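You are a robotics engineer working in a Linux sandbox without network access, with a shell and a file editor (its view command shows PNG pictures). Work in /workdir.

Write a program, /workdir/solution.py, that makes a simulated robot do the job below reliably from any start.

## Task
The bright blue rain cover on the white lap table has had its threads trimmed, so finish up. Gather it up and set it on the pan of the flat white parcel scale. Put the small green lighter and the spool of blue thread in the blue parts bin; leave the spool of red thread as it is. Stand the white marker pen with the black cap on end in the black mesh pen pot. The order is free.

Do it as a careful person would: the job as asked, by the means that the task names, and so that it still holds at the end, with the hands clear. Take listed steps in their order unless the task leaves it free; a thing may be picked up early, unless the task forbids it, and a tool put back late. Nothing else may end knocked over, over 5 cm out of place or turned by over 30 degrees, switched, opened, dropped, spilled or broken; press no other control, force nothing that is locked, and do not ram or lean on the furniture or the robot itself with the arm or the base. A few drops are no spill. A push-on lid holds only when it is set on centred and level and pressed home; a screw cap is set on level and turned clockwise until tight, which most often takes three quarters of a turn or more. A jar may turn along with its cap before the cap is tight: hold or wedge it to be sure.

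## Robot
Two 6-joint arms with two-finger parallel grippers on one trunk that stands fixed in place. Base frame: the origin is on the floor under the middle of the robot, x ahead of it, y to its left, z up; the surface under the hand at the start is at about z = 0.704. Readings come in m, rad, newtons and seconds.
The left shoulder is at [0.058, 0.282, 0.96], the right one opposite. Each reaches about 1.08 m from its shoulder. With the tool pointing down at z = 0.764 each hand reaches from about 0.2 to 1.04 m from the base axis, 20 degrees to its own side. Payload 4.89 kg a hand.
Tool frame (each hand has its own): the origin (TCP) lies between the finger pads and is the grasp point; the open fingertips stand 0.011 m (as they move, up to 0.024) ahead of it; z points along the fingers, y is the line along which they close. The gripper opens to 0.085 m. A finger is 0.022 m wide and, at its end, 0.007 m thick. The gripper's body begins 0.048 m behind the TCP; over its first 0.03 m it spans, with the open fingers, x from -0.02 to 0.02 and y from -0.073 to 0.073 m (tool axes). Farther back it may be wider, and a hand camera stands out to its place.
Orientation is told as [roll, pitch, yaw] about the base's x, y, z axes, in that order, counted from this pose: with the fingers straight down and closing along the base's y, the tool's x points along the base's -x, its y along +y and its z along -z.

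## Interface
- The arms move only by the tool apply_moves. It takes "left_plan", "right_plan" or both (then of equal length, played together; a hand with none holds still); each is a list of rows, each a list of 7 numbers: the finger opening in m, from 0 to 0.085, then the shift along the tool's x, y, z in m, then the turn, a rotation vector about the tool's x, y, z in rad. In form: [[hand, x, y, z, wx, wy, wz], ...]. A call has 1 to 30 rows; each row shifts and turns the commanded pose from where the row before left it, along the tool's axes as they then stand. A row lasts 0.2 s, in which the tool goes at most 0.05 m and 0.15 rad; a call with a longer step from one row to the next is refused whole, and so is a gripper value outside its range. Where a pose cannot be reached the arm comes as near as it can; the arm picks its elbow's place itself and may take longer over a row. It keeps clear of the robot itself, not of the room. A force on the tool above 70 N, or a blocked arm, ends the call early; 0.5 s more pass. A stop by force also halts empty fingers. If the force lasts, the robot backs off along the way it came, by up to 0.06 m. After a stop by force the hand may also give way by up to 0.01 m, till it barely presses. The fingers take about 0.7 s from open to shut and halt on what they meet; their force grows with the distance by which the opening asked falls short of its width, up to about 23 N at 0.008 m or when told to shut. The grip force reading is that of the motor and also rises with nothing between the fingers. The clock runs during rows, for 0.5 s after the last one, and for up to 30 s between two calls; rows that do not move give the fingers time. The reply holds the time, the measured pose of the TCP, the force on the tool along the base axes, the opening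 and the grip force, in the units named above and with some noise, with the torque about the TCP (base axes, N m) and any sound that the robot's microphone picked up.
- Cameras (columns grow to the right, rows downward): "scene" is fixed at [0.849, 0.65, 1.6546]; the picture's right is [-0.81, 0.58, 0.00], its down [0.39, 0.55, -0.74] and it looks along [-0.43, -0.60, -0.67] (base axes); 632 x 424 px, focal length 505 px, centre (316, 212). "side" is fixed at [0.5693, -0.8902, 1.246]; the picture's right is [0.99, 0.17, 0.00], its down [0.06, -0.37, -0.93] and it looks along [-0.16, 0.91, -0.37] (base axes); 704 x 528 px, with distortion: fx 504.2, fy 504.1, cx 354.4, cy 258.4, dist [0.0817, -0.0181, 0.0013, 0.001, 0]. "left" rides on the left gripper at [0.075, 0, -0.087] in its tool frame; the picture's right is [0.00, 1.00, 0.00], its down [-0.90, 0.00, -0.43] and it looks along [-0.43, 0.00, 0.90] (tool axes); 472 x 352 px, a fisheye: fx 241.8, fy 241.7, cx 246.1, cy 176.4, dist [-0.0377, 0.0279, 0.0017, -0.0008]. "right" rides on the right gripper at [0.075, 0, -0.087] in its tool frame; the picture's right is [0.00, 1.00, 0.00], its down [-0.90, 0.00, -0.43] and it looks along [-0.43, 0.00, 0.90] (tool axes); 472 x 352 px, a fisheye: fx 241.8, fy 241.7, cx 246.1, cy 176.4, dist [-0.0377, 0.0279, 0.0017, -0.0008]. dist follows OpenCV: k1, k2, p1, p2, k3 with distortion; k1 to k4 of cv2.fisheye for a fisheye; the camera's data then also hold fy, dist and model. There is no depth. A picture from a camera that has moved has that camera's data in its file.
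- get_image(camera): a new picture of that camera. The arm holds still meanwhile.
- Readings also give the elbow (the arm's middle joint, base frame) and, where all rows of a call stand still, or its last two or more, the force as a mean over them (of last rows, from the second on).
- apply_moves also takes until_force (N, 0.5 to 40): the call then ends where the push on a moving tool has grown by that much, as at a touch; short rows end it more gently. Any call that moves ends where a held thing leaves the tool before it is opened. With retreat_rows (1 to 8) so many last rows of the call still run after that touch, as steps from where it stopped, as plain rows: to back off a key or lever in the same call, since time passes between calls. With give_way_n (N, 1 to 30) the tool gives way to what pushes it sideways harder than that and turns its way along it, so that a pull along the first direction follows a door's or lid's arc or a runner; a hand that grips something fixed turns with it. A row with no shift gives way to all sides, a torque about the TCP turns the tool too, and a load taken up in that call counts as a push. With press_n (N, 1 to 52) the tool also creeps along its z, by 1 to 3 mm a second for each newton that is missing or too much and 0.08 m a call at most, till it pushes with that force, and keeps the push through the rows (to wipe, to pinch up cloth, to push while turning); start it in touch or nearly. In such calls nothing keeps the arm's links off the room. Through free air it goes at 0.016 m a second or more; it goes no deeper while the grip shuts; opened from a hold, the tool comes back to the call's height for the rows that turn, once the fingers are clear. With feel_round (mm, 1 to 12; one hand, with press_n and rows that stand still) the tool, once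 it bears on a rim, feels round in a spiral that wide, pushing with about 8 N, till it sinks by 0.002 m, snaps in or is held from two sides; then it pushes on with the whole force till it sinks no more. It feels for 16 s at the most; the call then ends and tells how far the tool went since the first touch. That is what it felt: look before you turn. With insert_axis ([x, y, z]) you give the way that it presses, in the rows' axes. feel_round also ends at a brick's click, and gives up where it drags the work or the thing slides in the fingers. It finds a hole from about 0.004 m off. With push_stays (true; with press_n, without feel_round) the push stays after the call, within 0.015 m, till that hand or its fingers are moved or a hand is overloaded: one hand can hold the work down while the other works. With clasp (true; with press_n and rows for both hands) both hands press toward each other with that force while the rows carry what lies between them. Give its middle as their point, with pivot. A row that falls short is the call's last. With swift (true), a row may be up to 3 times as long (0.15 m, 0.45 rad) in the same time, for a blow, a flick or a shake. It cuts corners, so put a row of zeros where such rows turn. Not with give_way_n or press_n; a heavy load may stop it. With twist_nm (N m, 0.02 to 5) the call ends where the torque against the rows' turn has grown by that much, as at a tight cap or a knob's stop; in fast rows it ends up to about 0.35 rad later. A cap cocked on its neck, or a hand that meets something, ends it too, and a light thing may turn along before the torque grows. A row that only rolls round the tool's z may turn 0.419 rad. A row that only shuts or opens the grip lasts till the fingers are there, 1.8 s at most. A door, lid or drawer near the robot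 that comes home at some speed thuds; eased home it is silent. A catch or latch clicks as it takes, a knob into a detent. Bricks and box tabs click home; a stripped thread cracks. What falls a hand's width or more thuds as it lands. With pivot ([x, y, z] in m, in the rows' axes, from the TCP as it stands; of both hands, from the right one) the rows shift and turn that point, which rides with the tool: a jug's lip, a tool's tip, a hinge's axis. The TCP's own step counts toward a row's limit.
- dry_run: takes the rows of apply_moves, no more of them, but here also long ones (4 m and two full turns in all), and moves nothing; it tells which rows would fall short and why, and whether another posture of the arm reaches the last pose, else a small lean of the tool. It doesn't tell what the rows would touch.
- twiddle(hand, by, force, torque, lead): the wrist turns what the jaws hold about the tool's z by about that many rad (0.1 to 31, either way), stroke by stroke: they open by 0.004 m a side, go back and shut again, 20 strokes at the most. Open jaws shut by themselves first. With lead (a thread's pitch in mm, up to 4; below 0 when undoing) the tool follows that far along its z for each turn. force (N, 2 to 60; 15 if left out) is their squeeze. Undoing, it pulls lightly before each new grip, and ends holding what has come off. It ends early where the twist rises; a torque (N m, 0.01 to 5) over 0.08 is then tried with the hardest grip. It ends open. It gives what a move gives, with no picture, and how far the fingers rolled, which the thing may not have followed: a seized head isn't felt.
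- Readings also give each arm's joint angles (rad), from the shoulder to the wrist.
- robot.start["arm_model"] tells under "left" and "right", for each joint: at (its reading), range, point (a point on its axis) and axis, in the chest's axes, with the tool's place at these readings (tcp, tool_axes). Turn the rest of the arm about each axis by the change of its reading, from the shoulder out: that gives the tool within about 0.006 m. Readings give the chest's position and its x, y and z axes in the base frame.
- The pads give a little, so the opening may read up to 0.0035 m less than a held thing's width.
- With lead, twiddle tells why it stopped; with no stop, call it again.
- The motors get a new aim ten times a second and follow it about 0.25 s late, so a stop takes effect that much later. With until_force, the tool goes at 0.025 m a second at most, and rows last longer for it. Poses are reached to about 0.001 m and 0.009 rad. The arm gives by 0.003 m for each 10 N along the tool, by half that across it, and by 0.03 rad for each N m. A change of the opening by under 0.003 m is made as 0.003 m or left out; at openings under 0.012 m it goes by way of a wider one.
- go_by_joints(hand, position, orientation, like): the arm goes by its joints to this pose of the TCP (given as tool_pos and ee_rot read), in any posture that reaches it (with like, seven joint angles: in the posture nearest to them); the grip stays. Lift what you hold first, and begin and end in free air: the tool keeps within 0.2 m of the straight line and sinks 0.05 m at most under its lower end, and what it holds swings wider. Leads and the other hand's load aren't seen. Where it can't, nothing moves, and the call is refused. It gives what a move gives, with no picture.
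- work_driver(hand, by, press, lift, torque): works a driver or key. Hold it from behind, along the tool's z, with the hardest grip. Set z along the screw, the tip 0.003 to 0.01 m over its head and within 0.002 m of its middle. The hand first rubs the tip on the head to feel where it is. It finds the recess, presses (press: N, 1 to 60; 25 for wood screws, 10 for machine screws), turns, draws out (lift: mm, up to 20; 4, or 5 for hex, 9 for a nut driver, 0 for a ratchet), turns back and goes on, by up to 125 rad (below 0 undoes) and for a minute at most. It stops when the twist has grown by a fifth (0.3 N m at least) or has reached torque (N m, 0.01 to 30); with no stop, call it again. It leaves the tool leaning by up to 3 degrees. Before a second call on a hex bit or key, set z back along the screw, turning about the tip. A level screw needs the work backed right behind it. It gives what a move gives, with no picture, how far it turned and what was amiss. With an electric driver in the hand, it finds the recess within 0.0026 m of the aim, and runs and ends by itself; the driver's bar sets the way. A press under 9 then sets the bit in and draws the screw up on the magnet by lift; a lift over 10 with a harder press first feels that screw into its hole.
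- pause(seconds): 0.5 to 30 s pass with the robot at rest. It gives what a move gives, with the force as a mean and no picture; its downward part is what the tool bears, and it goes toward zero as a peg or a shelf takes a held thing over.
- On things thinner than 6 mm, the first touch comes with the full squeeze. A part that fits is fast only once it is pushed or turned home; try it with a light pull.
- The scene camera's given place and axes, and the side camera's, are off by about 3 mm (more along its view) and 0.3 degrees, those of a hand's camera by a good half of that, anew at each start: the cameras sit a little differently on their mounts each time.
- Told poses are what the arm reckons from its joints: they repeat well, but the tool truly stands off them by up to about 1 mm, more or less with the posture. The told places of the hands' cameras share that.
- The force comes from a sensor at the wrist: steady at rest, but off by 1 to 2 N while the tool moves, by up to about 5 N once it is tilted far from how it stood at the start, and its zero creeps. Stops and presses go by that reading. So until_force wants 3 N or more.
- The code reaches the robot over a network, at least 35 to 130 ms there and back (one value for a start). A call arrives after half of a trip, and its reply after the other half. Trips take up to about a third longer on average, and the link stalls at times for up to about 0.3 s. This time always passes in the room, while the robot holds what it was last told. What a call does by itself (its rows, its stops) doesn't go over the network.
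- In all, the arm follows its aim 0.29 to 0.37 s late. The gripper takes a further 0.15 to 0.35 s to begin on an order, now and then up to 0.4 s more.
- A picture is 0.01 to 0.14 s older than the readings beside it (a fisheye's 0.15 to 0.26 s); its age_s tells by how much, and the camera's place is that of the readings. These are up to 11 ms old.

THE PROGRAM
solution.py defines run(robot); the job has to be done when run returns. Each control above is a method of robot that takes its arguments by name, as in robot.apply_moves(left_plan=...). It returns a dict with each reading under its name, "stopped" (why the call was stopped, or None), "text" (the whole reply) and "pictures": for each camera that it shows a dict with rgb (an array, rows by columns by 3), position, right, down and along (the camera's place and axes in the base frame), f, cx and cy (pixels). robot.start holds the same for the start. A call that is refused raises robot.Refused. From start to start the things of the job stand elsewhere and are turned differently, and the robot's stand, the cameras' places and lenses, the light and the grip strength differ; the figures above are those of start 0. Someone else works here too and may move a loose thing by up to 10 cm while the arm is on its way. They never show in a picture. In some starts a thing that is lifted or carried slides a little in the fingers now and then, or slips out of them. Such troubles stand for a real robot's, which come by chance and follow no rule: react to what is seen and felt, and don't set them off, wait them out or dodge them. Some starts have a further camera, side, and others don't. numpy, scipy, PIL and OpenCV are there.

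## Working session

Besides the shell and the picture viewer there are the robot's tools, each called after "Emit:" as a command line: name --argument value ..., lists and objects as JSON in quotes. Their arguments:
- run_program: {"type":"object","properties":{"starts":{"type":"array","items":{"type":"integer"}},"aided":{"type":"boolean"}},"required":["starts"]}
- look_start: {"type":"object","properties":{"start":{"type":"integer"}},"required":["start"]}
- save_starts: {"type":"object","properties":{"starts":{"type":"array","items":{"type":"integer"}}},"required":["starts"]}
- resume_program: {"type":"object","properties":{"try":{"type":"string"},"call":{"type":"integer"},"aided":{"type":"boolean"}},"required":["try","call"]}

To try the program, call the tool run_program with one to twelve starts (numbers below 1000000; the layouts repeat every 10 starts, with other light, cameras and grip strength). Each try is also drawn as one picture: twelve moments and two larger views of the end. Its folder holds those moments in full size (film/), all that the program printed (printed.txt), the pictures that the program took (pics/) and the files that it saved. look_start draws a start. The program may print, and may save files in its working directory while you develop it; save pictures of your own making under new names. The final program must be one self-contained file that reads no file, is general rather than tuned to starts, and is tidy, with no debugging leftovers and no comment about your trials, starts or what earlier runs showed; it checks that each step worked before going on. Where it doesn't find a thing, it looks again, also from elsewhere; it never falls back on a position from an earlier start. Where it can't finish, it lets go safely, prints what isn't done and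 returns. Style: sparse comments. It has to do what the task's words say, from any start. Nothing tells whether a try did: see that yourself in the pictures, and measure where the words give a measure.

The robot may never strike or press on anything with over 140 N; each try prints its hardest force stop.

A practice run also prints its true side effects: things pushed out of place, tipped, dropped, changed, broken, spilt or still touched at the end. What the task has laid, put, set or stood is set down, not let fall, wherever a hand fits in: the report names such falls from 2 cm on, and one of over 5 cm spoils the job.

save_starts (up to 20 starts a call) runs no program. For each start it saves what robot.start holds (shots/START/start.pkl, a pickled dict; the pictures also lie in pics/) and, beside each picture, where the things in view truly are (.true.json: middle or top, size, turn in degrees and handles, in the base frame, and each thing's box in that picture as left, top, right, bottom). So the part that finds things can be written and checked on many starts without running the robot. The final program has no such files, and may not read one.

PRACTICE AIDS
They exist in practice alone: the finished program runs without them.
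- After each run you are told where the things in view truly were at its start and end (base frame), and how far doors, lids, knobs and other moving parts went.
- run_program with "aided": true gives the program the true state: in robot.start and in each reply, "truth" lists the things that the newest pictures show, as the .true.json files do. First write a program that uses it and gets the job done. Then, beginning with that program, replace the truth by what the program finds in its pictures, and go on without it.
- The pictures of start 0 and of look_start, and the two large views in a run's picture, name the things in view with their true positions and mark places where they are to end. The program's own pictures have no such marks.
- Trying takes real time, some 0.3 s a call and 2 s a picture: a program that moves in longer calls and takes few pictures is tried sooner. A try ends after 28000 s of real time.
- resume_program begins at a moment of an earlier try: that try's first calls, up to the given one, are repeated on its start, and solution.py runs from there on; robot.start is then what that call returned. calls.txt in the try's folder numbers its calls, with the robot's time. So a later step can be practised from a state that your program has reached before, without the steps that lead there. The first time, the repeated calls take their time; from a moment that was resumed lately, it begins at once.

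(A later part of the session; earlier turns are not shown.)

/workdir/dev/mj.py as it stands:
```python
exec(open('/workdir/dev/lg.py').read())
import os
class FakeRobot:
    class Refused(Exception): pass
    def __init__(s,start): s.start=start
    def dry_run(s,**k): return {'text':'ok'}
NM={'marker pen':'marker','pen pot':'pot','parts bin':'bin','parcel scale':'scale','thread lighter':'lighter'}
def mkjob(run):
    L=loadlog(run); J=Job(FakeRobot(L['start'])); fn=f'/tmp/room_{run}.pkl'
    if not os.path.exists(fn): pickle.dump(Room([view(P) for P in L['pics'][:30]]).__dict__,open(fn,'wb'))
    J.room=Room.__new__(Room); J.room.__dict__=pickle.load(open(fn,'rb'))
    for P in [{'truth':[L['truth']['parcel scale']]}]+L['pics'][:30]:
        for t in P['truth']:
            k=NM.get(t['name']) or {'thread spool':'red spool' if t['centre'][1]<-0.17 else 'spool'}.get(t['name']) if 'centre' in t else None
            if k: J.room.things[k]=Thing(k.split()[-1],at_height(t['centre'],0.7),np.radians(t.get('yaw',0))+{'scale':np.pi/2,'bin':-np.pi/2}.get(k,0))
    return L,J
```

```bash
cd /workdir && sed -n 960,1381p solution.py
```

```text
            if again:
                if any(len(a.load) or len(a.hanging) for a in self.arms):
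                    break
                self.survey()
            known = [self.room.things[name]] if name in self.room.things else []
            places = known + [g for g in self.guesses.get(name, []) if all(apart(g.foot, k.foot) > 0.1 for k in known)]
            for place in places[:2]:
                views, looker = [], arm or self.nearest_arm(place.foot)
                distance = 0.4 if name in ("bin", "scale") else 0.3
                for more, swing in zip((0, 0.08, 0.08), np.roll((0, 1.0, -1.0), self.setbacks)):
                    views.append(self.look(looker, place.foot + 0.03 * UP, distance + more, swing,
                                           0.0 if name in ("bin", "scale", "pot") else 0.25, views))
                    thing = (self.spot(name, views[-1:], place.foot)
                             or self.spot(name, views, place.foot, 0.1 * (len(views) > 2)))
                    if thing:
                        self.refresh(views[-1], thing.foot, name)
                        return thing
        raise Trouble(f"the {name} was not found")

    def refresh(self, view, place, but):
        """Brings the neighbours of a place up to date, as any of them may have been moved."""
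        for name, thing in list(self.room.things.items()):
            if name != but and name not in self.in_bin and thing.kind in ("bin", "pot", "spool", "lighter", "marker"):
                corners = thing.world([(x, y, 0.05) for x in (-0.08, 0.08) for y in (-0.08, 0.08)])
                if apart(thing.foot, place) < 0.3 and np.isfinite(view.read("light", corners)).all():
                    self.spot(name, [view], thing.foot, -0.1)

    def may_be_in(self, name, holder, radius):
        """Whether a thing was last seen or lost near a holder."""
        things = self.room.things
        last = [things[name]] if name in things else self.guesses[name][:1]
        return holder in things and all(apart(thing.foot, things[holder].foot) < radius for thing in last)

    # ------------------------------------------------------------ taking and leaving

    def holds(self, arm):
        if len(arm.hanging):
            view = arm.picture()
            beyond = arm.pose[0] + grid([(0, 0.04), (-0.04, 0.04)], 0.05, 0.005).reshape(-1, 3) @ arm.pose[1].T
            return arm.opening > 0.0006 and np.nan_to_num(view.read("vivid", beyond)).mean() > 0.15
        return len(arm.load) > 0 and arm.opening > 0.008

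    def approach(self, name, plan, height):
        """Brings a hand over the pose that plan(thing) gives, till a last look shows the thing where it was."""
        steady = False
        for _ in range(4):
            thing = self.room.things[name]
            arm, position, axes = plan(thing)
            self.travel(arm, position + height * UP, axes)
            seen = refit([arm.picture()], thing)
            if (seen.score > FINDERS[name][1] and apart(seen.foot, thing.foot) < 0.01
                    and abs(wrap(seen.yaw - thing.yaw)) < 0.08):
                return arm, position, axes, seen
            if steady:
                return arm, position, axes, thing
            steady = apart(self.locate(name, arm).foot, thing.foot) < 0.008
        raise Trouble(f"the {name} does not stay where it was seen")

    def pick(self, name, plan):
        """Takes a thing from the bench by the grasp that plan(thing) gives."""
        for arm in self.arms:
            arm.order = READY
        arm, position, axes, seen = self.approach(name, plan, HOVER)
        thing = self.room.things[name]
        position, axes = seen.world(thing.local(position)), turn(UP * (seen.yaw - thing.yaw)) @ axes
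        arm.move(position + 0.05 * UP, axes)
        touched = arm.feel(position - 0.012 * UP, axes)
        if touched:
            if arm.pose[0][2] > position[2] + 0.009:
                raise Trouble(f"the fingers came down on something at the {name}")
            seen.foot[2] += arm.pose[0][2] - position[2]
            position = at_height(position, arm.pose[0][2])
        clear = 0.009 if seen.kind == "spool" else 0.0015
        arm.move(position + (tcp_height(axes, 0.022) - tcp_height(axes, READY) + clear) * UP, axes)
        if not 0.008 < arm.fingers(0.0) < 0.034:
            arm.fingers(READY)
            raise Trouble(f"the fingers missed the {name}")
        body = np.array(BODIES[seen.kind])
        middle_of_grip = (seen.world(body[:, :3]) - arm.pose[0]) @ arm.pose[1]
        arm.load = np.column_stack([middle_of_grip - [0, middle_of_grip[:, 1].mean(), 0], body[:, 3]])
        self.taken, self.taken_from, self.guesses[name] = name, arm.pose, [seen]
        del self.room.things[name]
        arm.move(arm.pose[0] + HOVER * UP)
        if not self.holds(arm):
            raise Trouble(f"the {name} slipped out")
        return arm, seen.kind

    def let_go(self, arm, opening):
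        arm.fingers(opening)
        arm.load = arm.hanging = NOTHING

    def set_down(self, arm):
        """Lowers what is held to where it was taken, or else straight down."""
        position, axes = self.taken_from
        try:
            arm.move(arm.within_reach(at_height(arm.pose[0], max(arm.pose[0][2], self.room.floor + 0.24)), arm.pose[1]))
            self.travel(arm, arm.within_reach(position + (0.2 if len(arm.hanging) else HOVER) * UP, axes), axes)
        except Trouble:
            position, axes = at_height(arm.pose[0], self.room.floor + 0.02), arm.pose[1]
        if self.holds(arm):
            arm.feel(position + (0.02 if len(arm.hanging) else -0.01) * UP, axes)

    def recover(self):
        """Empties the hands, notes where to look for what they had, and brings them up."""
        for arm in self.arms:
            if self.holds(arm):
                self.set_down(arm)
            if len(arm.hanging):
                self.cover = arm.pose[0]
            if len(arm.load):
                self.guesses[self.taken].insert(0, Thing(self.taken, at_height(arm.pose[0], self.room.floor)))
            if arm.order == 0:
                self.let_go(arm, AJAR)
            if arm.pose[0][2] < 1.1:
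                arm.move(arm.within_reach(arm.pose[0] + 0.12 * UP, arm.pose[1]))
            arm.order = READY

    def first_workable(self, choices, opening, poses):
        """Of (cost, arm, ...) the cheapest whose poses the robot agrees to."""
        for cost, arm, *rest in sorted(choices, key=lambda choice: choice[0])[:25]:
            if cost < 100:
                self.make_way_for(arm)
                way = poses(*rest)
                if arm.can_follow(self.route(arm, arm.pose, way[0])[0] + way[1:], opening):
                    return arm, *rest
        raise Trouble("there is no room for the hand")

    # ------------------------------------------------------------ lighter and spool

    def plan_grasp(self, name, thing):
        if thing.kind == "spool":
            turned, along, pitch, roll = options(ALL_ROUND, [0], (-0.3, -0.15, 0, 0.15, 0.3), (-0.15, 0, 0.15))
            skew = 0
        else:
            shifts = (-0.02, 0, 0.02) if thing.kind == "lighter" else (0,)
            flip, skew, along, pitch, roll = options((0, np.pi), (-0.3, 0, 0.3), shifts,
                                                     (-0.4, -0.2, 0, 0.2, 0.4), (-0.15, 0, 0.15))
            turned = flip + skew
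        yaw = thing.yaw + turned
        axes = attitude(yaw, np.hypot(pitch, roll), yaw + np.arctan2(roll, pitch))
        position = thing.foot + np.outer(along, heading(thing.yaw)) + np.outer(tcp_height(axes, READY), UP)
        position -= 0.015 * axes[..., 2] * [1, 1, 0]
        liking = 5 * np.abs(pitch + 0.25) + 20 * np.abs(roll) + 15 * np.abs(skew) + 50 * np.abs(along)
        choices = []
        for arm in self.arms:
            cost = self.descent_cost(arm, position, axes, READY, HOVER, [name]) + liking
            cost += 0.3 * np.abs(wrap(yaw - arm.facing(position))) + 3 * apart(self.room.things["bin"].foot, arm.base)
            cost += self.bin_places(arm, np.array([(0, 0, 0.012, 0.012)]), 0.028, -UP)[2].min()
            choices += [(cost[i], arm, position[i], axes[i]) for i in range(len(cost))]
        return self.first_workable(choices, READY, lambda p, a: [(p + HOVER * UP, a), (p, a)])

    def bin_places(self, arm, load, width, upright):
        """Poses that put a load on the bin's floor, about as it stood, with most room for the hand, and their costs."""
        box = self.room.things["bin"]
        x, y, yaw, lean, toward = options(np.arange(-0.06, 0.061, 0.02), np.arange(-0.02, 0.021, 0.01),
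                                          box.yaw + ALL_ROUND, np.arange(-0.45, 0.46, 0.15),
                                          arm.facing(box.foot) + np.array([0, np.pi / 2]))
        axes = attitude(yaw, lean, toward)
        balls = load[:, :3] @ np.swapaxes(axes, 1, 2)
        height = np.maximum((load[:, 3] - balls[..., 2]).max(1), tcp_height(axes, width))
        position = box.world(np.column_stack([x, y, BIN_FLOOR + height])) - balls.mean(1) * [1, 1, 0]
        liking = (10 * np.arccos(np.clip((axes @ upright)[:, 2], -1, 1)) + 0.3 * np.abs(wrap(yaw - arm.facing(position)))
                  + 20 * np.abs(np.abs(x) - 0.04) + 20 * np.abs(y))
        best = np.argsort(self.cost(arm, position, axes, width + RELEASE, load=load) + liking)[:200]
        position, axes = position[best], axes[best]
        cost = self.descent_cost(arm, position, axes, width + RELEASE, OVER_BIN, load=load)
        return position, axes, cost + liking[best]

    def put_in_bin(self, name):
        def plan(_):
            places = self.bin_places(arm, arm.load, arm.opening, self.taken_from[1][2])
            return self.first_workable([(cost, arm, p, a) for p, a, cost in zip(*places)], arm.order,
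                                       lambda p, a: [(p + OVER_BIN * UP, a), (p, a)])

        self.locate("bin")
        foot = self.locate(name).foot
        if (np.abs(self.room.things["bin"].local(foot)[:2]) < BIN_HALF).all():
            return
        arm, kind = self.pick(name, partial(self.plan_grasp, name))
        for _ in range(3):
            _, position, axes, _ = self.approach("bin", plan, OVER_BIN)
            if not self.holds(arm):
                raise Trouble(f"the {name} slipped out")
            arm.feel(position - 0.02 * UP, axes)
            if arm.pose[0][2] < position[2] + 0.015:
                break
            arm.move(position + OVER_BIN * UP, axes)
            self.locate("bin", arm)
        else:
            raise Trouble("the hand does not get into the bin")
        box = self.room.things["bin"]
        centre = arm.pose[0] + arm.pose[1] @ arm.load[:, :3].mean(0)
        self.in_bin[name] = box.local(at_height(centre, box.foot[2] + BIN_FLOOR)), bearing(axes[:, 0]) - box.yaw, kind
        self.note("bin", box)
        self.let_go(arm, arm.opening + RELEASE)
        arm.move(position + OVER_BIN * UP, axes)

    def is_in_bin(self, name):
        if not self.may_be_in(name, "bin", 0.25):
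            return False
        box = self.room.things["bin"]
        arm = self.nearest_arm(box.foot)
        for swing in (0, 1.2, -1.2):
            view = self.look(arm, box.foot + 0.03 * UP, 0.38, swing, -0.1)
            box = self.spot("bin", [view], box.foot) or self.locate("bin")
            if lies_in_bin(name, view, box):
                self.in_bin.setdefault(name, (np.array([0.0, 0.0, BIN_FLOOR]), 0.0, name))
                return True
        self.in_bin.pop(name, None)
        return False

    # ------------------------------------------------------------ marker

    def pot_places(self, arm, load):
        """Poses that stand a held marker on the pot's bottom, and their costs."""
        pot = self.room.things["pot"]
        low, high = sorted((load[0, :3], load[-1, :3]), key=np.linalg.norm, reverse=True)
        along = unit(high - low)
        yaw, askew = options(ALL_ROUND, (0, 0.15))
        pitch = np.arctan2(-along[0], -along[2])
        axes = attitude(yaw, pitch - np.sign(pitch) * askew)
        standing = axes @ along
        position = pot.foot + (POT_FLOOR + PEN_RADIUS) * UP - axes @ low - 0.05 * standing * [1, 1, 0]
        cost = self.descent_cost(arm, position, axes, 0.035, OVER_POT, ["marker", "pot"], NOTHING)
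        return position, axes, cost + 10 * askew + 0.5 * np.abs(wrap(yaw - arm.facing(position)))

    def plan_marker(self, pen):
        """A slanting grasp near one end, so that less than a quarter turn stands the marker up."""
        end, slant, skew = options((0, np.pi), (-0.8, -0.65, -0.5, -0.35, -0.2, 0.2, 0.35, 0.5, 0.65), (0, -0.3, 0.3))
        axes = attitude(pen.yaw + end + np.pi * (slant > 0) + skew, slant)
        position = (pen.foot + 0.045 * heading(pen.yaw + end) - 0.013 * axes[..., 2] * [1, 1, 0]
                    + np.outer(tcp_height(axes, READY), UP))
        liking = 1.5 * (end > 0) + 4 * np.abs(np.abs(slant) - 0.6) + 25 * np.abs(skew)
        choices, body = [], np.array(BODIES["marker"])
        for arm in self.arms:
            cost = self.descent_cost(arm, position, axes, READY, HOVER, ["marker"])
            cost += liking + 3 * apart(pen.foot, arm.base)
            for i in np.flatnonzero(cost < 100):
                load = np.column_stack([(pen.world(body[:, :3]) - position[i] - 0.003 * UP) @ axes[i], body[:, 3]])
                places = sorted(zip(*self.pot_places(arm, load)), key=lambda place: place[2])[:3]
                choices += [(cost[i] + more, arm, position[i], axes[i], q, b) for q, b, more in places]
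        return self.first_workable(choices, READY, lambda p, a, q, b: [
            (p + HOVER * UP, a), (p, a), (p + 0.22 * UP, a), (q + OVER_POT * UP, b), (q, b)])[:3]

    def stand_marker(self):
        self.locate("pot")
        self.locate("marker")
        arm, _ = self.pick("marker", self.plan_marker)
        for _ in range(3):
            pot = self.locate("pot", arm)
            choices = [(cost, arm, p, a) for p, a, cost in zip(*self.pot_places(arm, arm.load))]
            _, position, axes = self.first_workable(choices, arm.order, lambda p, a: [(p + OVER_POT * UP, a), (p, a)])
            self.travel(arm, position + OVER_POT * UP, axes)
            if not self.holds(arm):
                raise Trouble("the marker slipped out")
            if not arm.feel(position - 0.018 * UP, axes, 3.0):
                raise Trouble("the marker does not meet the bottom of the pot")
            if arm.pose[0][2] < position[2] + 0.04:
                break
            arm.move(position + OVER_POT * UP, axes)
        else:
            raise Trouble("the marker does not get into the pot")
        self.let_go(arm, arm.opening + 0.02)
        self.room.things["marker"] = Thing("standing marker", pot.foot)
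        arm.move(arm.pose[0] + 0.09 * UP)

    def marker_stands(self):
        if not self.may_be_in("marker", "pot", 0.1):
            return False
        pot = self.room.things["pot"]
        arm, views = self.nearest_arm(pot.foot), []
        for swing in (-0.7, 0.7, 0):
            views.append(self.look(arm, pot.foot + 0.05 * UP, 0.3, swing, 0.15, views))
            if len(views) > 1:
                pot = self.spot("pot", views, pot.foot, 0.1) or self.locate("pot")
                if any(stands_in_pot(pair, pot) for pair in combinations(views, 2)):
                    self.room.things["marker"] = Thing("standing marker", pot.foot)
                    return True
        return False

    # ------------------------------------------------------------ cover

    def find_cover(self, views):
        """The cover's patch: on the lap table at first, later at any height near its last place."""
        if self.cover is None:
            patches = cover_patches(views, AREA, self.room.shelf + 0.012)
            patches = [p for p in patches if (np.linalg.norm(self.room.table - p.mean(0), axis=1) < 0.2).sum() > 100]
        else:
            heights = np.arange(self.room.floor, self.room.shelf, 0.02) + 0.04 if len(views) > 1 else [self.cover[2]]
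            patches = [p for z in heights for p in cover_patches(views, around(self.cover, 0.4), z)
                       if apart(p.mean(0), self.cover) < 0.3]
        if not patches:
            return None
        patch = max(patches, key=len)
        self.cover = patch.mean(0)
        return patch

    def plan_pinch(self, patch):
        """The fingers close along the cover's length, which folds its ends together."""
        centre, pan = patch.mean(0), self.room.things["scale"].foot
        width = np.linalg.eigh(np.cov(patch[:, :2].T))[1][:, 0]
        yaw, lean = options(np.radians(np.arange(0, 360, 10)), np.arange(-0.8, 0.61, 0.1))
        axes = attitude(yaw, lean)
        position = centre - 0.012 * UP + np.outer(tcp_height(axes, OPEN), UP) - 0.02 * axes[..., 2] * [1, 1, 0]
        choices = []
        for arm in self.arms:
            cost = self.cost(arm, position - 0.07 * axes[..., 2] + 0.02 * UP, axes, OPEN, ["cover", "scale"])
            cost += 100 * (arm.posture(position, axes)[0] < 0.3) + 0.3 * np.abs(wrap(yaw - arm.facing(centre)))
            cost += 5 * np.abs(lean) + 8 * np.sin(yaw - bearing(width)) ** 2 + apart(pan, arm.base)
            choices += [(cost[i], arm, position[i], axes[i]) for i in range(len(cost))]
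        return self.first_workable(choices, OPEN, lambda p, a: [(p - 0.15 * a[:, 2], a), (p, a)])

    def pinch_cover(self):
        """Pinches the cover in its middle, so that it hangs together in a bunch."""
        patch = self.find_cover(self.views) if self.views else None
        for _ in range(4):
            if patch is None:
                self.survey()
                patch = self.find_cover(self.views)
                if patch is None:
                    raise Trouble("the cover was not found")
            arm, position, axes = self.plan_pinch(patch)
            arm.order = OPEN
            self.travel(arm, position - 0.15 * axes[:, 2], axes)
            was, patch = patch.mean(0), self.find_cover([arm.picture()])
            if patch is not None and apart(patch.mean(0), was) < 0.025:
                break
        else:
            raise Trouble("the cover does not stay where it was seen")
        arm.move(position - 0.05 * axes[:, 2], axes)
        arm.feel(at_height(position, max(position[2] - 0.07, self.room.floor)), axes)
        arm.move(arm.pose[0] + (tcp_height(axes, 0.0) - tcp_height(axes, OPEN) - 0.004) * UP)
        arm.fingers(0.0)
        self.taken_from, arm.hanging, self.views = arm.pose, HANGING_COVER, []
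        self.room.things.pop("cover", None)
        arm.move(arm.within_reach(arm.pose[0] + 0.23 * UP, axes))
        if not self.holds(arm):
            raise Trouble("the fingers missed the cover")
        return arm

    def pan(self):
        return self.room.things["scale"].world([PAN_SHIFT, 0, SCALE_HIGH])

    def weigh_cover(self):
        """Lowers the hanging cover on to the pan with a twirl, which draws its folds in."""
        if self.cover is None:
            self.locate("scale")
        arm = self.pinch_cover()
        other = self.arms[arm is self.arms[0]]
        for _ in range(3):
            pan = self.pan()
            yaw = arm.facing(pan)
            self.travel(arm, pan + 0.24 * UP, attitude(yaw - TWIRL / 2))
            self.spot("scale", [other.picture()] + self.fixed_views(), pan)
            if apart(self.pan(), pan) < 0.02:
                break
        if not self.holds(arm):
            raise Trouble("the cover slipped out")
        arm.move(pan + 0.12 * UP)
        arm.move(pan + 0.05 * UP, attitude(yaw + TWIRL / 2))
        self.let_go(arm, AJAR)
        self.room.things["cover"] = Thing("heap", at_height(pan, self.room.floor))
        self.cover, self.weighings = pan, self.weighings + 1
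        arm.move(pan + 0.2 * UP)

    def cover_on_pan(self):
        """A heap that hangs over the edge is gathered again; a little overhang passes after that."""
        if self.cover is None or apart(self.cover, self.pan()) > 0.15:
            return False
        arm = self.nearest_arm(self.pan())
        self.views = []
        for swing in (-0.8, 0.8):
            self.views.append(self.look(arm, self.pan(), 0.38, swing, 0.0, self.views))
        patches = cover_patches(self.views, around(self.pan(), 0.25), self.pan()[2] + 0.025)
        if not patches:
            return False
        patch = max(patches, key=len)
        local = self.room.things["scale"].local(patch) - [PAN_SHIFT, 0, 0]
        over = (np.abs(local[:, :2]) < PAN_HALF).all(1).mean()
        return over > (0.96 if self.weighings < 3 else 0.85)

    # ------------------------------------------------------------ all of it

    def attempt(self, step):
        """Tells whether a step or a check went through; after a trouble the hands retreat."""
        try:
            return step() in (None, True)
        except (Trouble, self.robot.Refused) as trouble:
            print(f"Retreating: {trouble}")
            self.setbacks += 1
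        try:
            self.recover()
        except (Trouble, self.robot.Refused) as trouble:
            print(f"Could not retreat: {trouble}")
        return False

    def work(self):
        steps = {
            "lighter in the bin": (partial(self.put_in_bin, "lighter"), partial(self.is_in_bin, "lighter")),
            "blue spool in the bin": (partial(self.put_in_bin, "spool"), partial(self.is_in_bin, "spool")),
            "marker in the pen pot": (self.stand_marker, self.marker_stands),
            "rain cover on the scale": (self.weigh_cover, self.cover_on_pan),
        }
        left = list(steps)
        if not any(self.attempt(self.survey) for _ in range(3)):
            return left
        for _ in range(3):
            for name in list(left):
                do, check = steps[name]
                for _ in range(3):
                    self.attempt(do)
                    if self.attempt(check):
                        left.remove(name)
                        break
        for arm in self.arms:
            self.attempt(partial(self.park, arm))
        return left


def run(robot):
    left = Job(robot).work()
    print("Not done: " + ", ".join(left) if left else "All done.")
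```

View /workdir/runs/016_start155/pics/121_left.png

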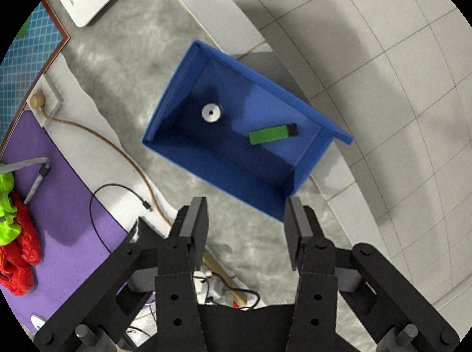

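Emit:
run_program --starts '[160,161,162,163,164,165,166,167,168,169]' --aided false

```text
start 160: the program ran to its end; ended at 538 s after 328 calls; force stops 0; side effects: none; picture: runs/017_start160/film.png
truly, at the start (base frame, m): marker pen middle [0.442, -0.176, 0.709], turned -145.0 degrees; pen pot middle [0.363, -0.311, 0.749], turned 115.0 degrees; thread spool middle [0.29, 0.085, 0.721], turned 9.0 degrees; parts bin middle [0.324, 0.344, 0.762], turned 161.0 degrees; thread lighter middle [0.416, 0.15, 0.706], turned 51.0 degrees; bright blue rain cover middle [0.894, 0.033, 0.96], its own corners (two of the hem, then the upper outer ends) [[0.809, 0.119, 0.967], [0.803, -0.018, 0.959], [0.954, -0.12, 0.971], [0.999, 0.147, 0.959]], the middle of its top edge [0.983, 0.017, 0.953], 90% lying open; parcel scale pan top [0.388, -0.03, 0.718], turned -90.0 degrees; bottle cap middle [0.558, -0.458, 0.891], turned 110.0 degrees; lap table middle [0.852, -0.051, 0.931], turned -90.0 degrees; water bottle middle [0.558, -0.458, 0.799], turned 110.0 degrees; scouring sponge middle [0.968, -0.249, 0.963]; right folding leg middle [0.85, -0.283, 0.774], turned to -0.0 degrees (shut 0.0, open 96.0)
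truly, at the end (base frame, m): marker pen middle [0.37, -0.326, 0.77], turned -75.0 degrees; pen pot middle [0.363, -0.311, 0.749], turned 115.0 degrees; thread spool middle [0.332, 0.387, 0.725], turned 126.0 degrees; parts bin middle [0.324, 0.344, 0.763], turned 161.0 degrees; thread lighter middle [0.301, 0.306, 0.71], turned 29.0 degrees; bright blue rain cover middle [0.387, -0.033, 0.743], its own corners (two of the hem, then the upper outer ends) [[0.313, -0.039, 0.722], [0.355, -0.057, 0.718], [0.386, -0.07, 0.718], [0.432, -0.033, 0.718]], the middle of its top edge [0.429, -0.021, 0.751], 28% lying open; parcel scale pan top [0.388, -0.03, 0.718], turned -90.0 degrees; bottle cap middle [0.558, -0.458, 0.891], turned 110.0 degrees
truly, parts that move: right folding leg turns from 0 (shut) to 96 (open) degrees: -0 at the start, -0 to -0 on the way, -0 at the end; parcel scale tare button slides from 0 (shut) to 2 (open) mm: -0 at the start, -0 to -0 on the way, -0 at the end; left folding leg turns from 0 (shut) to 96 (open) degrees: -0 at the start, -0 to -0 on the way, 0 at the end
Not done: blue spool in the bin

start 161: the program ran to its end; ended at 348 s after 206 calls; force stops 0; side effects: none; picture: runs/017_start161/film.png
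truly, at the start (base frame, m): marker pen middle [0.38, -0.305, 0.709], turned -108.0 degrees; pen pot middle [0.272, -0.41, 0.749], turned -47.0 degrees; thread spool middle [0.49, 0.333, 0.721], turned 127.0 degrees; parts bin middle [0.326, 0.391, 0.762], turned 6.0 degrees; thread lighter middle [0.303, 0.174, 0.706], turned 90.0 degrees; bright blue rain cover middle [0.894, 0.033, 0.96], its own corners (two of the hem, then the upper outer ends) [[0.809, 0.119, 0.967], [0.803, -0.018, 0.959], [0.954, -0.12, 0.971], [0.999, 0.147, 0.959]], the middle of its top edge [0.983, 0.017, 0.953], 90% lying open; parcel scale pan top [0.388, -0.03, 0.718], turned -90.0 degrees; bottle cap middle [0.558, -0.458, 0.891], turned 110.0 degrees; lap table middle [0.852, -0.051, 0.931], turned -90.0 degrees; scouring sponge middle [0.968, -0.249, 0.963]; water bottle middle [0.558, -0.458, 0.799], turned 110.0 degrees; right folding leg middle [0.85, -0.283, 0.774], turned to -0.0 degrees (shut 0.0, open 96.0)
truly, at the end (base frame, m): marker pen middle [0.271, -0.409, 0.771], turned 129.0 degrees; pen pot middle [0.272, -0.41, 0.749], turned -47.0 degrees; thread spool middle [0.356, 0.337, 0.725], turned 171.0 degrees; parts bin middle [0.326, 0.391, 0.763], turned 6.0 degrees; thread lighter middle [0.319, 0.344, 0.71], turned 60.0 degrees; bright blue rain cover middle [0.374, -0.035, 0.742], its own corners (two of the hem, then the upper outer ends) [[0.304, -0.034, 0.722], [0.33, -0.033, 0.718], [0.368, -0.063, 0.722], [0.412, -0.024, 0.718]], the middle of its top edge [0.411, -0.041, 0.744], 27% lying open; parcel scale pan top [0.388, -0.03, 0.718], turned -90.0 degrees; bottle cap middle [0.558, -0.458, 0.891], turned 110.0 degrees
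truly, parts that move: right folding leg turns from 0 (shut) to 96 (open) degrees: -0 at the start, -0 to -0 on the way, -0 at the end; parcel scale tare button slides from 0 (shut) to 2 (open) mm: -0 at the start, -0 to -0 on the way, -0 at the end; left folding leg turns from 0 (shut) to 96 (open) degrees: -0 at the start, -0 to -0 on the way, -0 at the end
Retreating: the lighter slipped out
All done.

start 162: the program ran to its end; ended at 635 s after 381 calls; force stops 0; side effects: none; picture: runs/017_start162/film.png
truly, at the start (base frame, m): marker pen middle [0.291, -0.248, 0.709], turned 121.0 degrees; pen pot middle [0.278, -0.386, 0.749], turned -44.0 degrees; thread spool middle [0.333, 0.101, 0.721], turned -167.0 degrees; parts bin middle [0.295, 0.328, 0.763], turned 53.0 degrees; thread lighter middle [0.256, 0.138, 0.706], turned -21.0 degrees; bright blue rain cover middle [0.844, -0.017, 0.96], its own corners (two of the hem, then the upper outer ends) [[0.759, 0.07, 0.967], [0.753, -0.068, 0.959], [0.904, -0.17, 0.971], [0.949, 0.097, 0.959]], the middle of its top edge [0.933, -0.033, 0.953], 90% lying open; parcel scale pan top [0.338, -0.08, 0.718], turned -90.0 degrees; bottle cap middle [0.508, -0.508, 0.891], turned 110.0 degrees; parcel scale tare button middle [0.234, -0.135, 0.719], slid to -0.0 (shut 0.0, open 0.002); parcel scale middle [0.32, -0.08, 0.709], turned -90.0 degrees; mains cord middle [0.541, 0.256, 0.708]; water bottle middle [0.508, -0.508, 0.799], turned 110.0 degrees; thread spool middle [0.35, -0.52, 0.721], turned -90.0 degrees; USB connector middle [0.548, 0.372, 0.703], turned 91.0 degrees; USB charger middle [0.536, 0.496, 0.748], turned -95.0 degrees; white extension plug middle [0.54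, 0.538, 0.73], turned -95.0 degrees
truly, at the end (base frame, m): marker pen middle [0.282, -0.399, 0.768], turned 90.0 degrees; pen pot middle [0.278, -0.386, 0.749], turned -44.0 degrees; thread spool middle [0.321, 0.31, 0.725], turned 158.0 degrees; parts bin middle [0.295, 0.328, 0.763], turned 53.0 degrees; thread lighter middle [0.25, 0.351, 0.71], turned 10.0 degrees; bright blue rain cover middle [0.35, -0.078, 0.741], its own corners (two of the hem, then the upper outer ends) [[0.395, -0.127, 0.728], [0.385, -0.014, 0.739], [0.34, -0.035, 0.728], [0.313, -0.035, 0.728]], the middle of its top edge [0.302, -0.097, 0.73], 28% lying open; parcel scale pan top [0.338, -0.08, 0.718], turned -90.0 degrees; bottle cap middle [0.508, -0.508, 0.891], turned 110.0 degrees
truly, parts that move: parcel scale tare button slides from 0 (shut) to 2 (open) mm: -0 at the start, -0 to -0 on the way, -0 at the end; right folding leg turns from 0 (shut) to 96 (open) degrees: -0 at the start, -0 to -0 on the way, -0 at the end; left folding leg turns from 0 (shut) to 96 (open) degrees: -0 at the start, -0 to 0.1 on the way, 0.1 at the end
Retreating: the right hand was stopped: stopped in row 28 (right hand): the held thing left the tool; the commanded pose is now the measured one
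Not done: blue spool in the bin

start 163: the program ran to its end; ended at 563 s after 355 calls; force stops 0; side effects: none; picture: runs/017_start163/film.png
truly, at the start (base frame, m): marker pen middle [0.446, -0.174, 0.71], turned -8.0 degrees; pen pot middle [0.313, -0.485, 0.749], turned 1.0 degrees; thread spool middle [0.45, 0.206, 0.721], turned -176.0 degrees; parts bin middle [0.335, 0.388, 0.762], turned -61.0 degrees; thread lighter middle [0.299, 0.186, 0.706], turned 160.0 degrees; bright blue rain cover middle [0.894, 0.033, 0.96], its own corners (two of the hem, then the upper outer ends) [[0.809, 0.119, 0.967], [0.803, -0.018, 0.959], [0.954, -0.12, 0.971], [0.999, 0.147, 0.959]], the middle of its top edge [0.983, 0.017, 0.953], 90% lying open; parcel scale pan top [0.388, -0.03, 0.718], turned -90.0 degrees; bottle cap middle [0.558, -0.458, 0.891], turned 110.0 degrees; water bottle middle [0.558, -0.458, 0.799], turned 110.0 degrees; lap table middle [0.852, -0.051, 0.931], turned -90.0 degrees
truly, at the end (base frame, m): marker pen middle [0.319, -0.499, 0.77], turned -70.0 degrees; pen pot middle [0.313, -0.485, 0.749], turned 1.0 degrees; thread spool middle [0.376, 0.389, 0.725], turned -58.0 degrees; parts bin middle [0.335, 0.388, 0.763], turned -61.0 degrees; thread lighter middle [0.29, 0.359, 0.71], turned -105.0 degrees; bright blue rain cover middle [0.388, -0.021, 0.748], its own corners (two of the hem, then the upper outer ends) [[0.362, -0.023, 0.718], [0.414, -0.09, 0.748], [0.461, -0.029, 0.722], [0.369, 0.0, 0.724]], the middle of its top edge [0.428, 0.026, 0.766], 28% lying open; parcel scale pan top [0.388, -0.03, 0.718], turned -90.0 degrees; bottle cap middle [0.558, -0.458, 0.891], turned 110.0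 degrees
truly, parts that move: parcel scale tare button slides from 0 (shut) to 2 (open) mm: -0 at the start, -0 to -0 on the way, -0 at the end; left folding leg turns from 0 (shut) to 96 (open) degrees: -0 at the start, -0 to -0 on the way, 0 at the end; right folding leg turns from 0 (shut) to 96 (open) degrees: -0 at the start, -0 to -0 on the way, -0 at the end
Not done: blue spool in the bin

start 164: the program ran to its end; ended at 501 s after 325 calls; force stops 0; side effects: none; picture: runs/017_start164/film.png
truly, at the start (base frame, m): marker pen middle [0.359, -0.058, 0.709], turned -100.0 degrees; pen pot middle [0.359, -0.216, 0.749], turned 153.0 degrees; thread spool middle [0.675, 0.373, 0.721], turned -43.0 degrees; parts bin middle [0.873, 0.337, 0.762], turned -38.0 degrees; thread lighter middle [0.685, 0.254, 0.706], turned -152.0 degrees; bright blue rain cover middle [0.938, -0.255, 0.96], its own corners (two of the hem, then the upper outer ends) [[0.939, -0.134, 0.967], [0.838, -0.227, 0.959], [0.872, -0.406, 0.971], [1.093, -0.249, 0.959]], the middle of its top edge [0.99, -0.33, 0.953], 90% lying open; parcel scale pan top [0.536, 0.058, 0.718], turned -135.0 degrees; bottle cap middle [0.354, -0.365, 0.891], turned 65.0 degrees
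truly, at the end (base frame, m): marker pen middle [0.361, -0.212, 0.771], turned -77.0 degrees; pen pot middle [0.359, -0.216, 0.749], turned 153.0 degrees; thread spool middle [0.88, 0.379, 0.725], turned -142.0 degrees; parts bin middle [0.873, 0.337, 0.763], turned -38.0 degrees; thread lighter middle [0.823, 0.315, 0.71], turned 6.0 degrees; bright blue rain cover middle [0.542, 0.054, 0.741], its own corners (two of the hem, then the upper outer ends) [[0.506, -0.002, 0.727], [0.615, 0.046, 0.732], [0.563, 0.083, 0.725], [0.51, 0.105, 0.719]], the middle of its top edge [0.499, 0.08, 0.757], 27% lying open; parcel scale pan top [0.536, 0.058, 0.718], turned -135.0 degrees; scouring sponge middle [0.792, -0.507, 0.963]
truly, parts that move: parcel scale tare button slides from 0 (shut) to 2 (open) mm: -0 at the start, -0 to -0 on the way, -0 at the end; right folding leg turns from 0 (shut) to 96 (open) degrees: -0 at the start, -0 to -0 on the way, -0 at the end; left folding leg turns from 0 (shut) to 96 (open) degrees: -0 at the start, -0 to -0 on the way, 0 at the end
Not done: blue spool in the bin

start 165: the program ran to its end; ended at 333 s after 205 calls; force stops 0; side effects: none; picture: runs/017_start165/film.png
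truly, at the start (base frame, m): marker pen middle [0.32, -0.011, 0.709], turned 54.0 degrees; pen pot middle [0.355, -0.132, 0.749], turned 169.0 degrees; thread spool middle [0.615, 0.325, 0.721], turned -142.0 degrees; parts bin middle [0.818, 0.402, 0.762], turned 158.0 degrees; thread lighter middle [0.556, 0.273, 0.706], turned 72.0 degrees; bright blue rain cover middle [0.938, -0.255, 0.96], its own corners (two of the hem, then the upper outer ends) [[0.939, -0.134, 0.967], [0.838, -0.227, 0.959], [0.872, -0.406, 0.971], [1.093, -0.249, 0.959]], the middle of its top edge [0.99, -0.33, 0.953], 90% lying open; parcel scale pan top [0.536, 0.058, 0.718], turned -135.0 degrees; bottle cap middle [0.354, -0.365, 0.891], turned 65.0 degrees
truly, at the end (base frame, m): marker pen middle [0.358, -0.133, 0.771], turned -71.0 degrees; pen pot middle [0.355, -0.132, 0.749], turned 169.0 degrees; thread spool middle [0.868, 0.457, 0.725], turned -94.0 degrees; parts bin middle [0.819, 0.406, 0.763], turned 158.0 degrees; thread lighter middle [0.825, 0.446, 0.71], turned -66.0 degrees; bright blue rain cover middle [0.546, 0.058, 0.739], its own corners (two of the hem, then the upper outer ends) [[0.545, -0.015, 0.719], [0.624, 0.074, 0.728], [0.583, 0.092, 0.722], [0.53, 0.125, 0.723]], the middle of its top edge [0.491, 0.098, 0.748], 33% lying open; parcel scale pan top [0.536, 0.058, 0.718], turned -135.0 degrees; scouring sponge middle [0.792, -0.507, 0.963]
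truly, parts that move: parcel scale tare button slides from 0 (shut) to 2 (open) mm: -0 at the start, -0 to -0 on the way, -0 at the end; long power strip switch turns from -11 (shut) to 11 (open) degrees: 11 at the start, 11 to 11 on the way, 11 at the end; right folding leg turns from 0 (shut) to 96 (open) degrees: -0 at the start, -0 to -0 on the way, -0 at the end; left folding leg turns from 0 (shut) to 96 (open) degrees: -0 at the start, -0 to -0 on the way, 0 at the end
Retreating: the lighter slipped out
All done.

start 166: the program ran to its end; ended at 568 s after 331 calls; force stops 0; side effects: none; picture: runs/017_start166/film.png
truly, at the start (base frame, m): marker pen middle [0.332, -0.239, 0.709], turned -15.0 degrees; pen pot middle [0.284, -0.337, 0.749], turned 84.0 degrees; thread spool middle [0.368, 0.072, 0.721], turned 167.0 degrees; parts bin middle [0.333, 0.387, 0.762], turned 65.0 degrees; thread lighter middle [0.367, 0.209, 0.706], turned 133.0 degrees; bright blue rain cover middle [0.844, -0.017, 0.96], its own corners (two of the hem, then the upper outer ends) [[0.759, 0.069, 0.967], [0.753, -0.068, 0.959], [0.904, -0.17, 0.971], [0.949, 0.097, 0.959]], the middle of its top edge [0.933, -0.033, 0.953], 90% lying open; parcel scale pan top [0.338, -0.08, 0.718], turned -90.0 degrees; lap table middle [0.802, -0.101, 0.931], turned -90.0 degrees; bottle cap middle [0.508, -0.508, 0.891], turned 110.0 degrees; USB charger middle [0.536, 0.495, 0.748], turned -95.0 degrees; scouring sponge middle [0.918, -0.299, 0.963]
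truly, at the end (base frame, m): marker pen middle [0.286, -0.336, 0.771], turned -89.0 degrees; pen pot middle [0.284, -0.337, 0.749], turned 84.0 degrees; thread spool middle [0.301, 0.417, 0.725], turned 142.0 degrees; parts bin middle [0.333, 0.387, 0.763], turned 65.0 degrees; thread lighter middle [0.365, 0.377, 0.71], turned -55.0 degrees; bright blue rain cover middle [0.347, -0.085, 0.739], its own corners (two of the hem, then the upper outer ends) [[0.314, -0.151, 0.723], [0.419, -0.1, 0.734], [0.387, -0.053, 0.728], [0.382, -0.027, 0.74]], the middle of its top edge [0.31, -0.041, 0.744], 31% lying open; parcel scale pan top [0.338, -0.08, 0.718], turned -90.0 degrees; bottle cap middle [0.508, -0.508, 0.891], turned 110.0 degrees
truly, parts that move: parcel scale tare button slides from 0 (shut) to 2 (open) mm: -0 at the start, -0 to -0 on the way, -0 at the end; left folding leg turns from 0 (shut) to 96 (open) degrees: -0 at the start, -0 to -0 on the way, -0 at the end; right folding leg turns from 0 (shut) to 96 (open) degrees: -0 at the start, -0 to -0 on the way, -0 at the end
Not done: blue spool in the bin

start 167: the program ran to its end; ended at 326 s after 196 calls; force stops 0; side effects: none; picture: runs/017_start167/film.png
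truly, at the start (base frame, m): marker pen middle [0.277, -0.141, 0.709], turned 76.0 degrees; pen pot middle [0.477, -0.153, 0.749], turned -103.0 degrees; thread spool middle [0.749, 0.348, 0.721], turned 37.0 degrees; parts bin middle [0.934, 0.401, 0.762], turned 169.0 degrees; thread lighter middle [0.815, 0.119, 0.706], turned 45.0 degrees; bright blue rain cover middle [1.009, -0.255, 0.96], its own corners (two of the hem, then the upper outer ends) [[1.01, -0.134, 0.967], [0.909, -0.227, 0.959], [0.943, -0.405, 0.971], [1.164, -0.249, 0.959]], the middle of its top edge [1.061, -0.33, 0.953], 90% lying open; parcel scale pan top [0.607, 0.058, 0.718], turned -135.0 degrees; bottle cap middle [0.424, -0.365, 0.891], turned 65.0 degrees; lap table middle [0.92, -0.285, 0.931], turned -135.0 degrees; water bottle middle [0.424, -0.365, 0.799], turned 65.0 degrees; scouring sponge middle [0.863, -0.507, 0.963]; right folding leg middle [0.755, -0.447, 0.774], turned to -0.0 degrees (shut 0.0, open 96.0)
truly, at the end (base frame, m): marker pen middle [0.479, -0.15, 0.771], turned -41.0 degrees; pen pot middle [0.477, -0.153, 0.749], turned -103.0 degrees; thread spool middle [0.94, 0.47, 0.725], turned -53.0 degrees; parts bin middle [0.934, 0.401, 0.763], turned 169.0 degrees; thread lighter middle [0.941, 0.355, 0.71], turned 124.0 degrees; bright blue rain cover middle [0.617, 0.056, 0.741], its own corners (two of the hem, then the upper outer ends) [[0.657, 0.001, 0.729], [0.662, 0.089, 0.718], [0.609, 0.037, 0.718], [0.549, 0.07, 0.719]], the middle of its top edge [0.618, 0.119, 0.73], 33% lying open; parcel scale pan top [0.607, 0.058, 0.718], turned -135.0 degrees; scouring sponge middle [0.863, -0.507, 0.963]
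truly, parts that move: right folding leg turns from 0 (shut) to 96 (open) degrees: -0 at the start, -0 to -0 on the way, 0 at the end; parcel scale tare button slides from 0 (shut) to 2 (open) mm: -0 at the start, -0 to -0 on the way, -0 at the end; left folding leg turns from 0 (shut) to 96 (open) degrees: -0 at the start, -0 to -0 on the way, 0 at the end; long power strip switch turns from -11 (shut) to 11 (open) degrees: 11 at the start, 11 to 11 on the way, 11 at the end
All done.

start 168: the program ran to its end; ended at 497 s after 322 calls; force stops 0; side effects: none; picture: runs/017_start168/film.png
truly, at the start (base frame, m): marker pen middle [0.377, -0.217, 0.709], turned 127.0 degrees; pen pot middle [0.27, -0.109, 0.749], turned 45.0 degrees; thread spool middle [0.689, 0.016, 0.721], turned -118.0 degrees; parts bin middle [0.856, 0.279, 0.762], turned -3.0 degrees; thread lighter middle [0.575, 0.192, 0.706], turned -14.0 degrees; bright blue rain cover middle [0.938, -0.326, 0.96], its own corners (two of the hem, then the upper outer ends) [[0.939, -0.205, 0.967], [0.838, -0.298, 0.959], [0.872, -0.476, 0.971], [1.093, -0.32, 0.959]], the middle of its top edge [0.99, -0.4, 0.953], 90% lying open; parcel scale pan top [0.536, -0.013, 0.718], turned -135.0 degrees; bottle cap middle [0.354, -0.436, 0.891], turned 65.0 degrees; lap table middle [0.849, -0.356, 0.931], turned -135.0 degrees; water bottle middle [0.354, -0.436, 0.799], turned 65.0 degrees
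truly, at the end (base frame, m): marker pen middle [0.257, -0.115, 0.769], turned 23.0 degrees; pen pot middle [0.27, -0.109, 0.749], turned 45.0 degrees; thread spool middle [0.865, 0.321, 0.725], turned 179.0 degrees; parts bin middle [0.856, 0.279, 0.763], turned -3.0 degrees; thread lighter middle [0.853, 0.247, 0.71], turned -64.0 degrees; bright blue rain cover middle [0.535, 0.005, 0.741], its own corners (two of the hem, then the upper outer ends) [[0.516, -0.044, 0.718], [0.576, -0.036, 0.722], [0.577, 0.042, 0.718], [0.528, 0.069, 0.721]], the middle of its top edge [0.486, 0.02, 0.738], 29% lying open; parcel scale pan top [0.536, -0.013, 0.718], turned -135.0 degrees; scouring sponge middle [0.792, -0.578, 0.963]
truly, parts that move: parcel scale tare button slides from 0 (shut) to 2 (open) mm: -0 at the start, -0 to -0 on the way, -0 at the end; left folding leg turns from 0 (shut) to 96 (open) degrees: -0 at the start, -0 to -0 on the way, -0 at the end; right folding leg turns from 0 (shut) to 96 (open) degrees: -0 at the start, -0 to -0 on the way, -0 at the end
Not done: blue spool in the bin

start 169: the program ran to its end; ended at 323 s after 201 calls; force stops 0; side effects: none; picture: runs/017_start169/film.png
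truly, at the start (base frame, m): marker pen middle [0.344, -0.09, 0.709], turned -134.0 degrees; pen pot middle [0.226, -0.112, 0.749], turned 39.0 degrees; thread spool middle [0.65, 0.146, 0.721], turned 26.0 degrees; parts bin middle [0.798, 0.347, 0.762], turned -139.0 degrees; thread lighter middle [0.652, 0.282, 0.706], turned -76.0 degrees; bright blue rain cover middle [0.938, -0.255, 0.96], its own corners (two of the hem, then the upper outer ends) [[0.94, -0.134, 0.967], [0.838, -0.227, 0.959], [0.872, -0.405, 0.971], [1.093, -0.249, 0.959]], the middle of its top edge [0.99, -0.33, 0.953], 90% lying open; parcel scale pan top [0.536, 0.058, 0.718], turned -135.0 degrees; lap table middle [0.849, -0.285, 0.931], turned -135.0 degrees; bottle cap middle [0.354, -0.365, 0.891], turned 65.0 degrees
truly, at the end (base frame, m): marker pen middle [0.228, -0.11, 0.771], turned 145.0 degrees; pen pot middle [0.226, -0.112, 0.749], turned 39.0 degrees; thread spool middle [0.809, 0.305, 0.725], turned 128.0 degrees; parts bin middle [0.798, 0.347, 0.763], turned -139.0 degrees; thread lighter middle [0.749, 0.363, 0.71], turned -5.0 degrees; bright blue rain cover middle [0.548, 0.05, 0.74], its own corners (two of the hem, then the upper outer ends) [[0.521, -0.015, 0.722], [0.613, 0.033, 0.719], [0.6, 0.112, 0.719], [0.538, 0.088, 0.72]], the middle of its top edge [0.498, 0.07, 0.755], 32% lying open; parcel scale pan top [0.536, 0.058, 0.718], turned -135.0 degrees; scouring sponge middle [0.792, -0.507, 0.963]
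truly, parts that move: parcel scale tare button slides from 0 (shut) to 2 (open) mm: -0 at the start, -0 to -0 on the way, -0 at the end; left folding leg turns from 0 (shut) to 96 (open) degrees: -0 at the start, -0 to -0 on the way, -0 at the end; right folding leg turns from 0 (shut) to 96 (open) degrees: -0 at the start, -0 to -0 on the way, -0 at the end
All done.
```

```bash
cd /workdir && grep -n "middle(" solution.py && cat dev/t22.py | head -50 && ls runs/017_start160 && ls runs/017_start160/pics | tail -30 && tail -5 runs/017_start160/calls.txt && ls dev
```

```text
174:def middle(stack):
195:    return middle(maps)
390:    return float(middle(np.array([view.read(layer, thing.world(local)) for view in views]).ravel()))
465:        shown = (view.read("pale", points) > 0.5) & (light > middle(light.ravel()) + 0.35)
exec(open('/workdir/dev/mj.py').read())
D=pickle.load(open('/tmp/pot.pkl','rb')); bad=[]
for nm,full,c,g in D:
    V=[view(P) for P in g][:3]; pot=Thing('pot',at_height(c,0.7))
    r=any(stands_in_pot(p,pot) for p in combinations(V,2) if full or np.linalg.norm(p[0].eye-p[1].eye)>0.06)
    if r!=full: bad.append((nm,full))
print(len(D),'wrong',bad)
for s in range(120,130):
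    L,J=mkjob(f'012_start{s}'); pen=J.room.things['marker']
    def fw(ch,o,poses):
        for e in (1,-1):
            c=min((c for c in ch if e*pen.local(c[2])[0]>0),key=lambda c:c[0],default=None)
            print(' | none' if c is None else f" | {c[0]:.1f} {c[1].name[0]} tilt {np.arccos(-c[3][2,2]):.2f}",end='')
        return ch[0][1:]
    J.first_workable=fw; print(s,end=''); J.plan_marker(pen); print()
calls.txt
film
film.png
pics
printed.txt
solution.py
320_left.json
320_left.png
324_left.json
324_left.png
327_left.json
327_left.png
330_left.json
330_left.png
333_left.json
333_left.png
336_left.json
336_left.png
340_left.json
340_left.png
343_left.json
343_left.png
346_left.json
346_left.png
349_left.json
349_left.png
352_left.json
352_left.png
355_left.json
355_left.png
358_left.json
358_left.png
362_left.json
362_left.png
365_left.json
365_left.png
324 529.7 s get_image
325 530.1 s dry_run
326 533.9 s apply_moves
327 534.0 s get_image
328 538.0 s apply_moves
a123.py
base.py
cam.py
cv.py
cv2_.py
data.py
e1.py
e2.py
e20.py
e3.py
ed.py
hm.py
hook.py
ib.py
lg.py
m1.png
m2.png
m3.png
mem.py
mj.py
mkpot.py
mkset.py
mm.py
mont.py
plan_test.py
pv.py
rep.sh
sp.py
sp2.py
summ.py
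sv.py
sv2.py
sv3.py
svy.py
t1.py
t10.py
t11.py
t12.py
t13.py
t14.py
t2.py
t20.py
t21.py
t22.py
t23.py
t24.py
t3.py
t4.py
t5.py
t6.py
t7.py
t8.py
t9.py
tr.sh
x_cloth.py
x_re.py
x_svy.py
```

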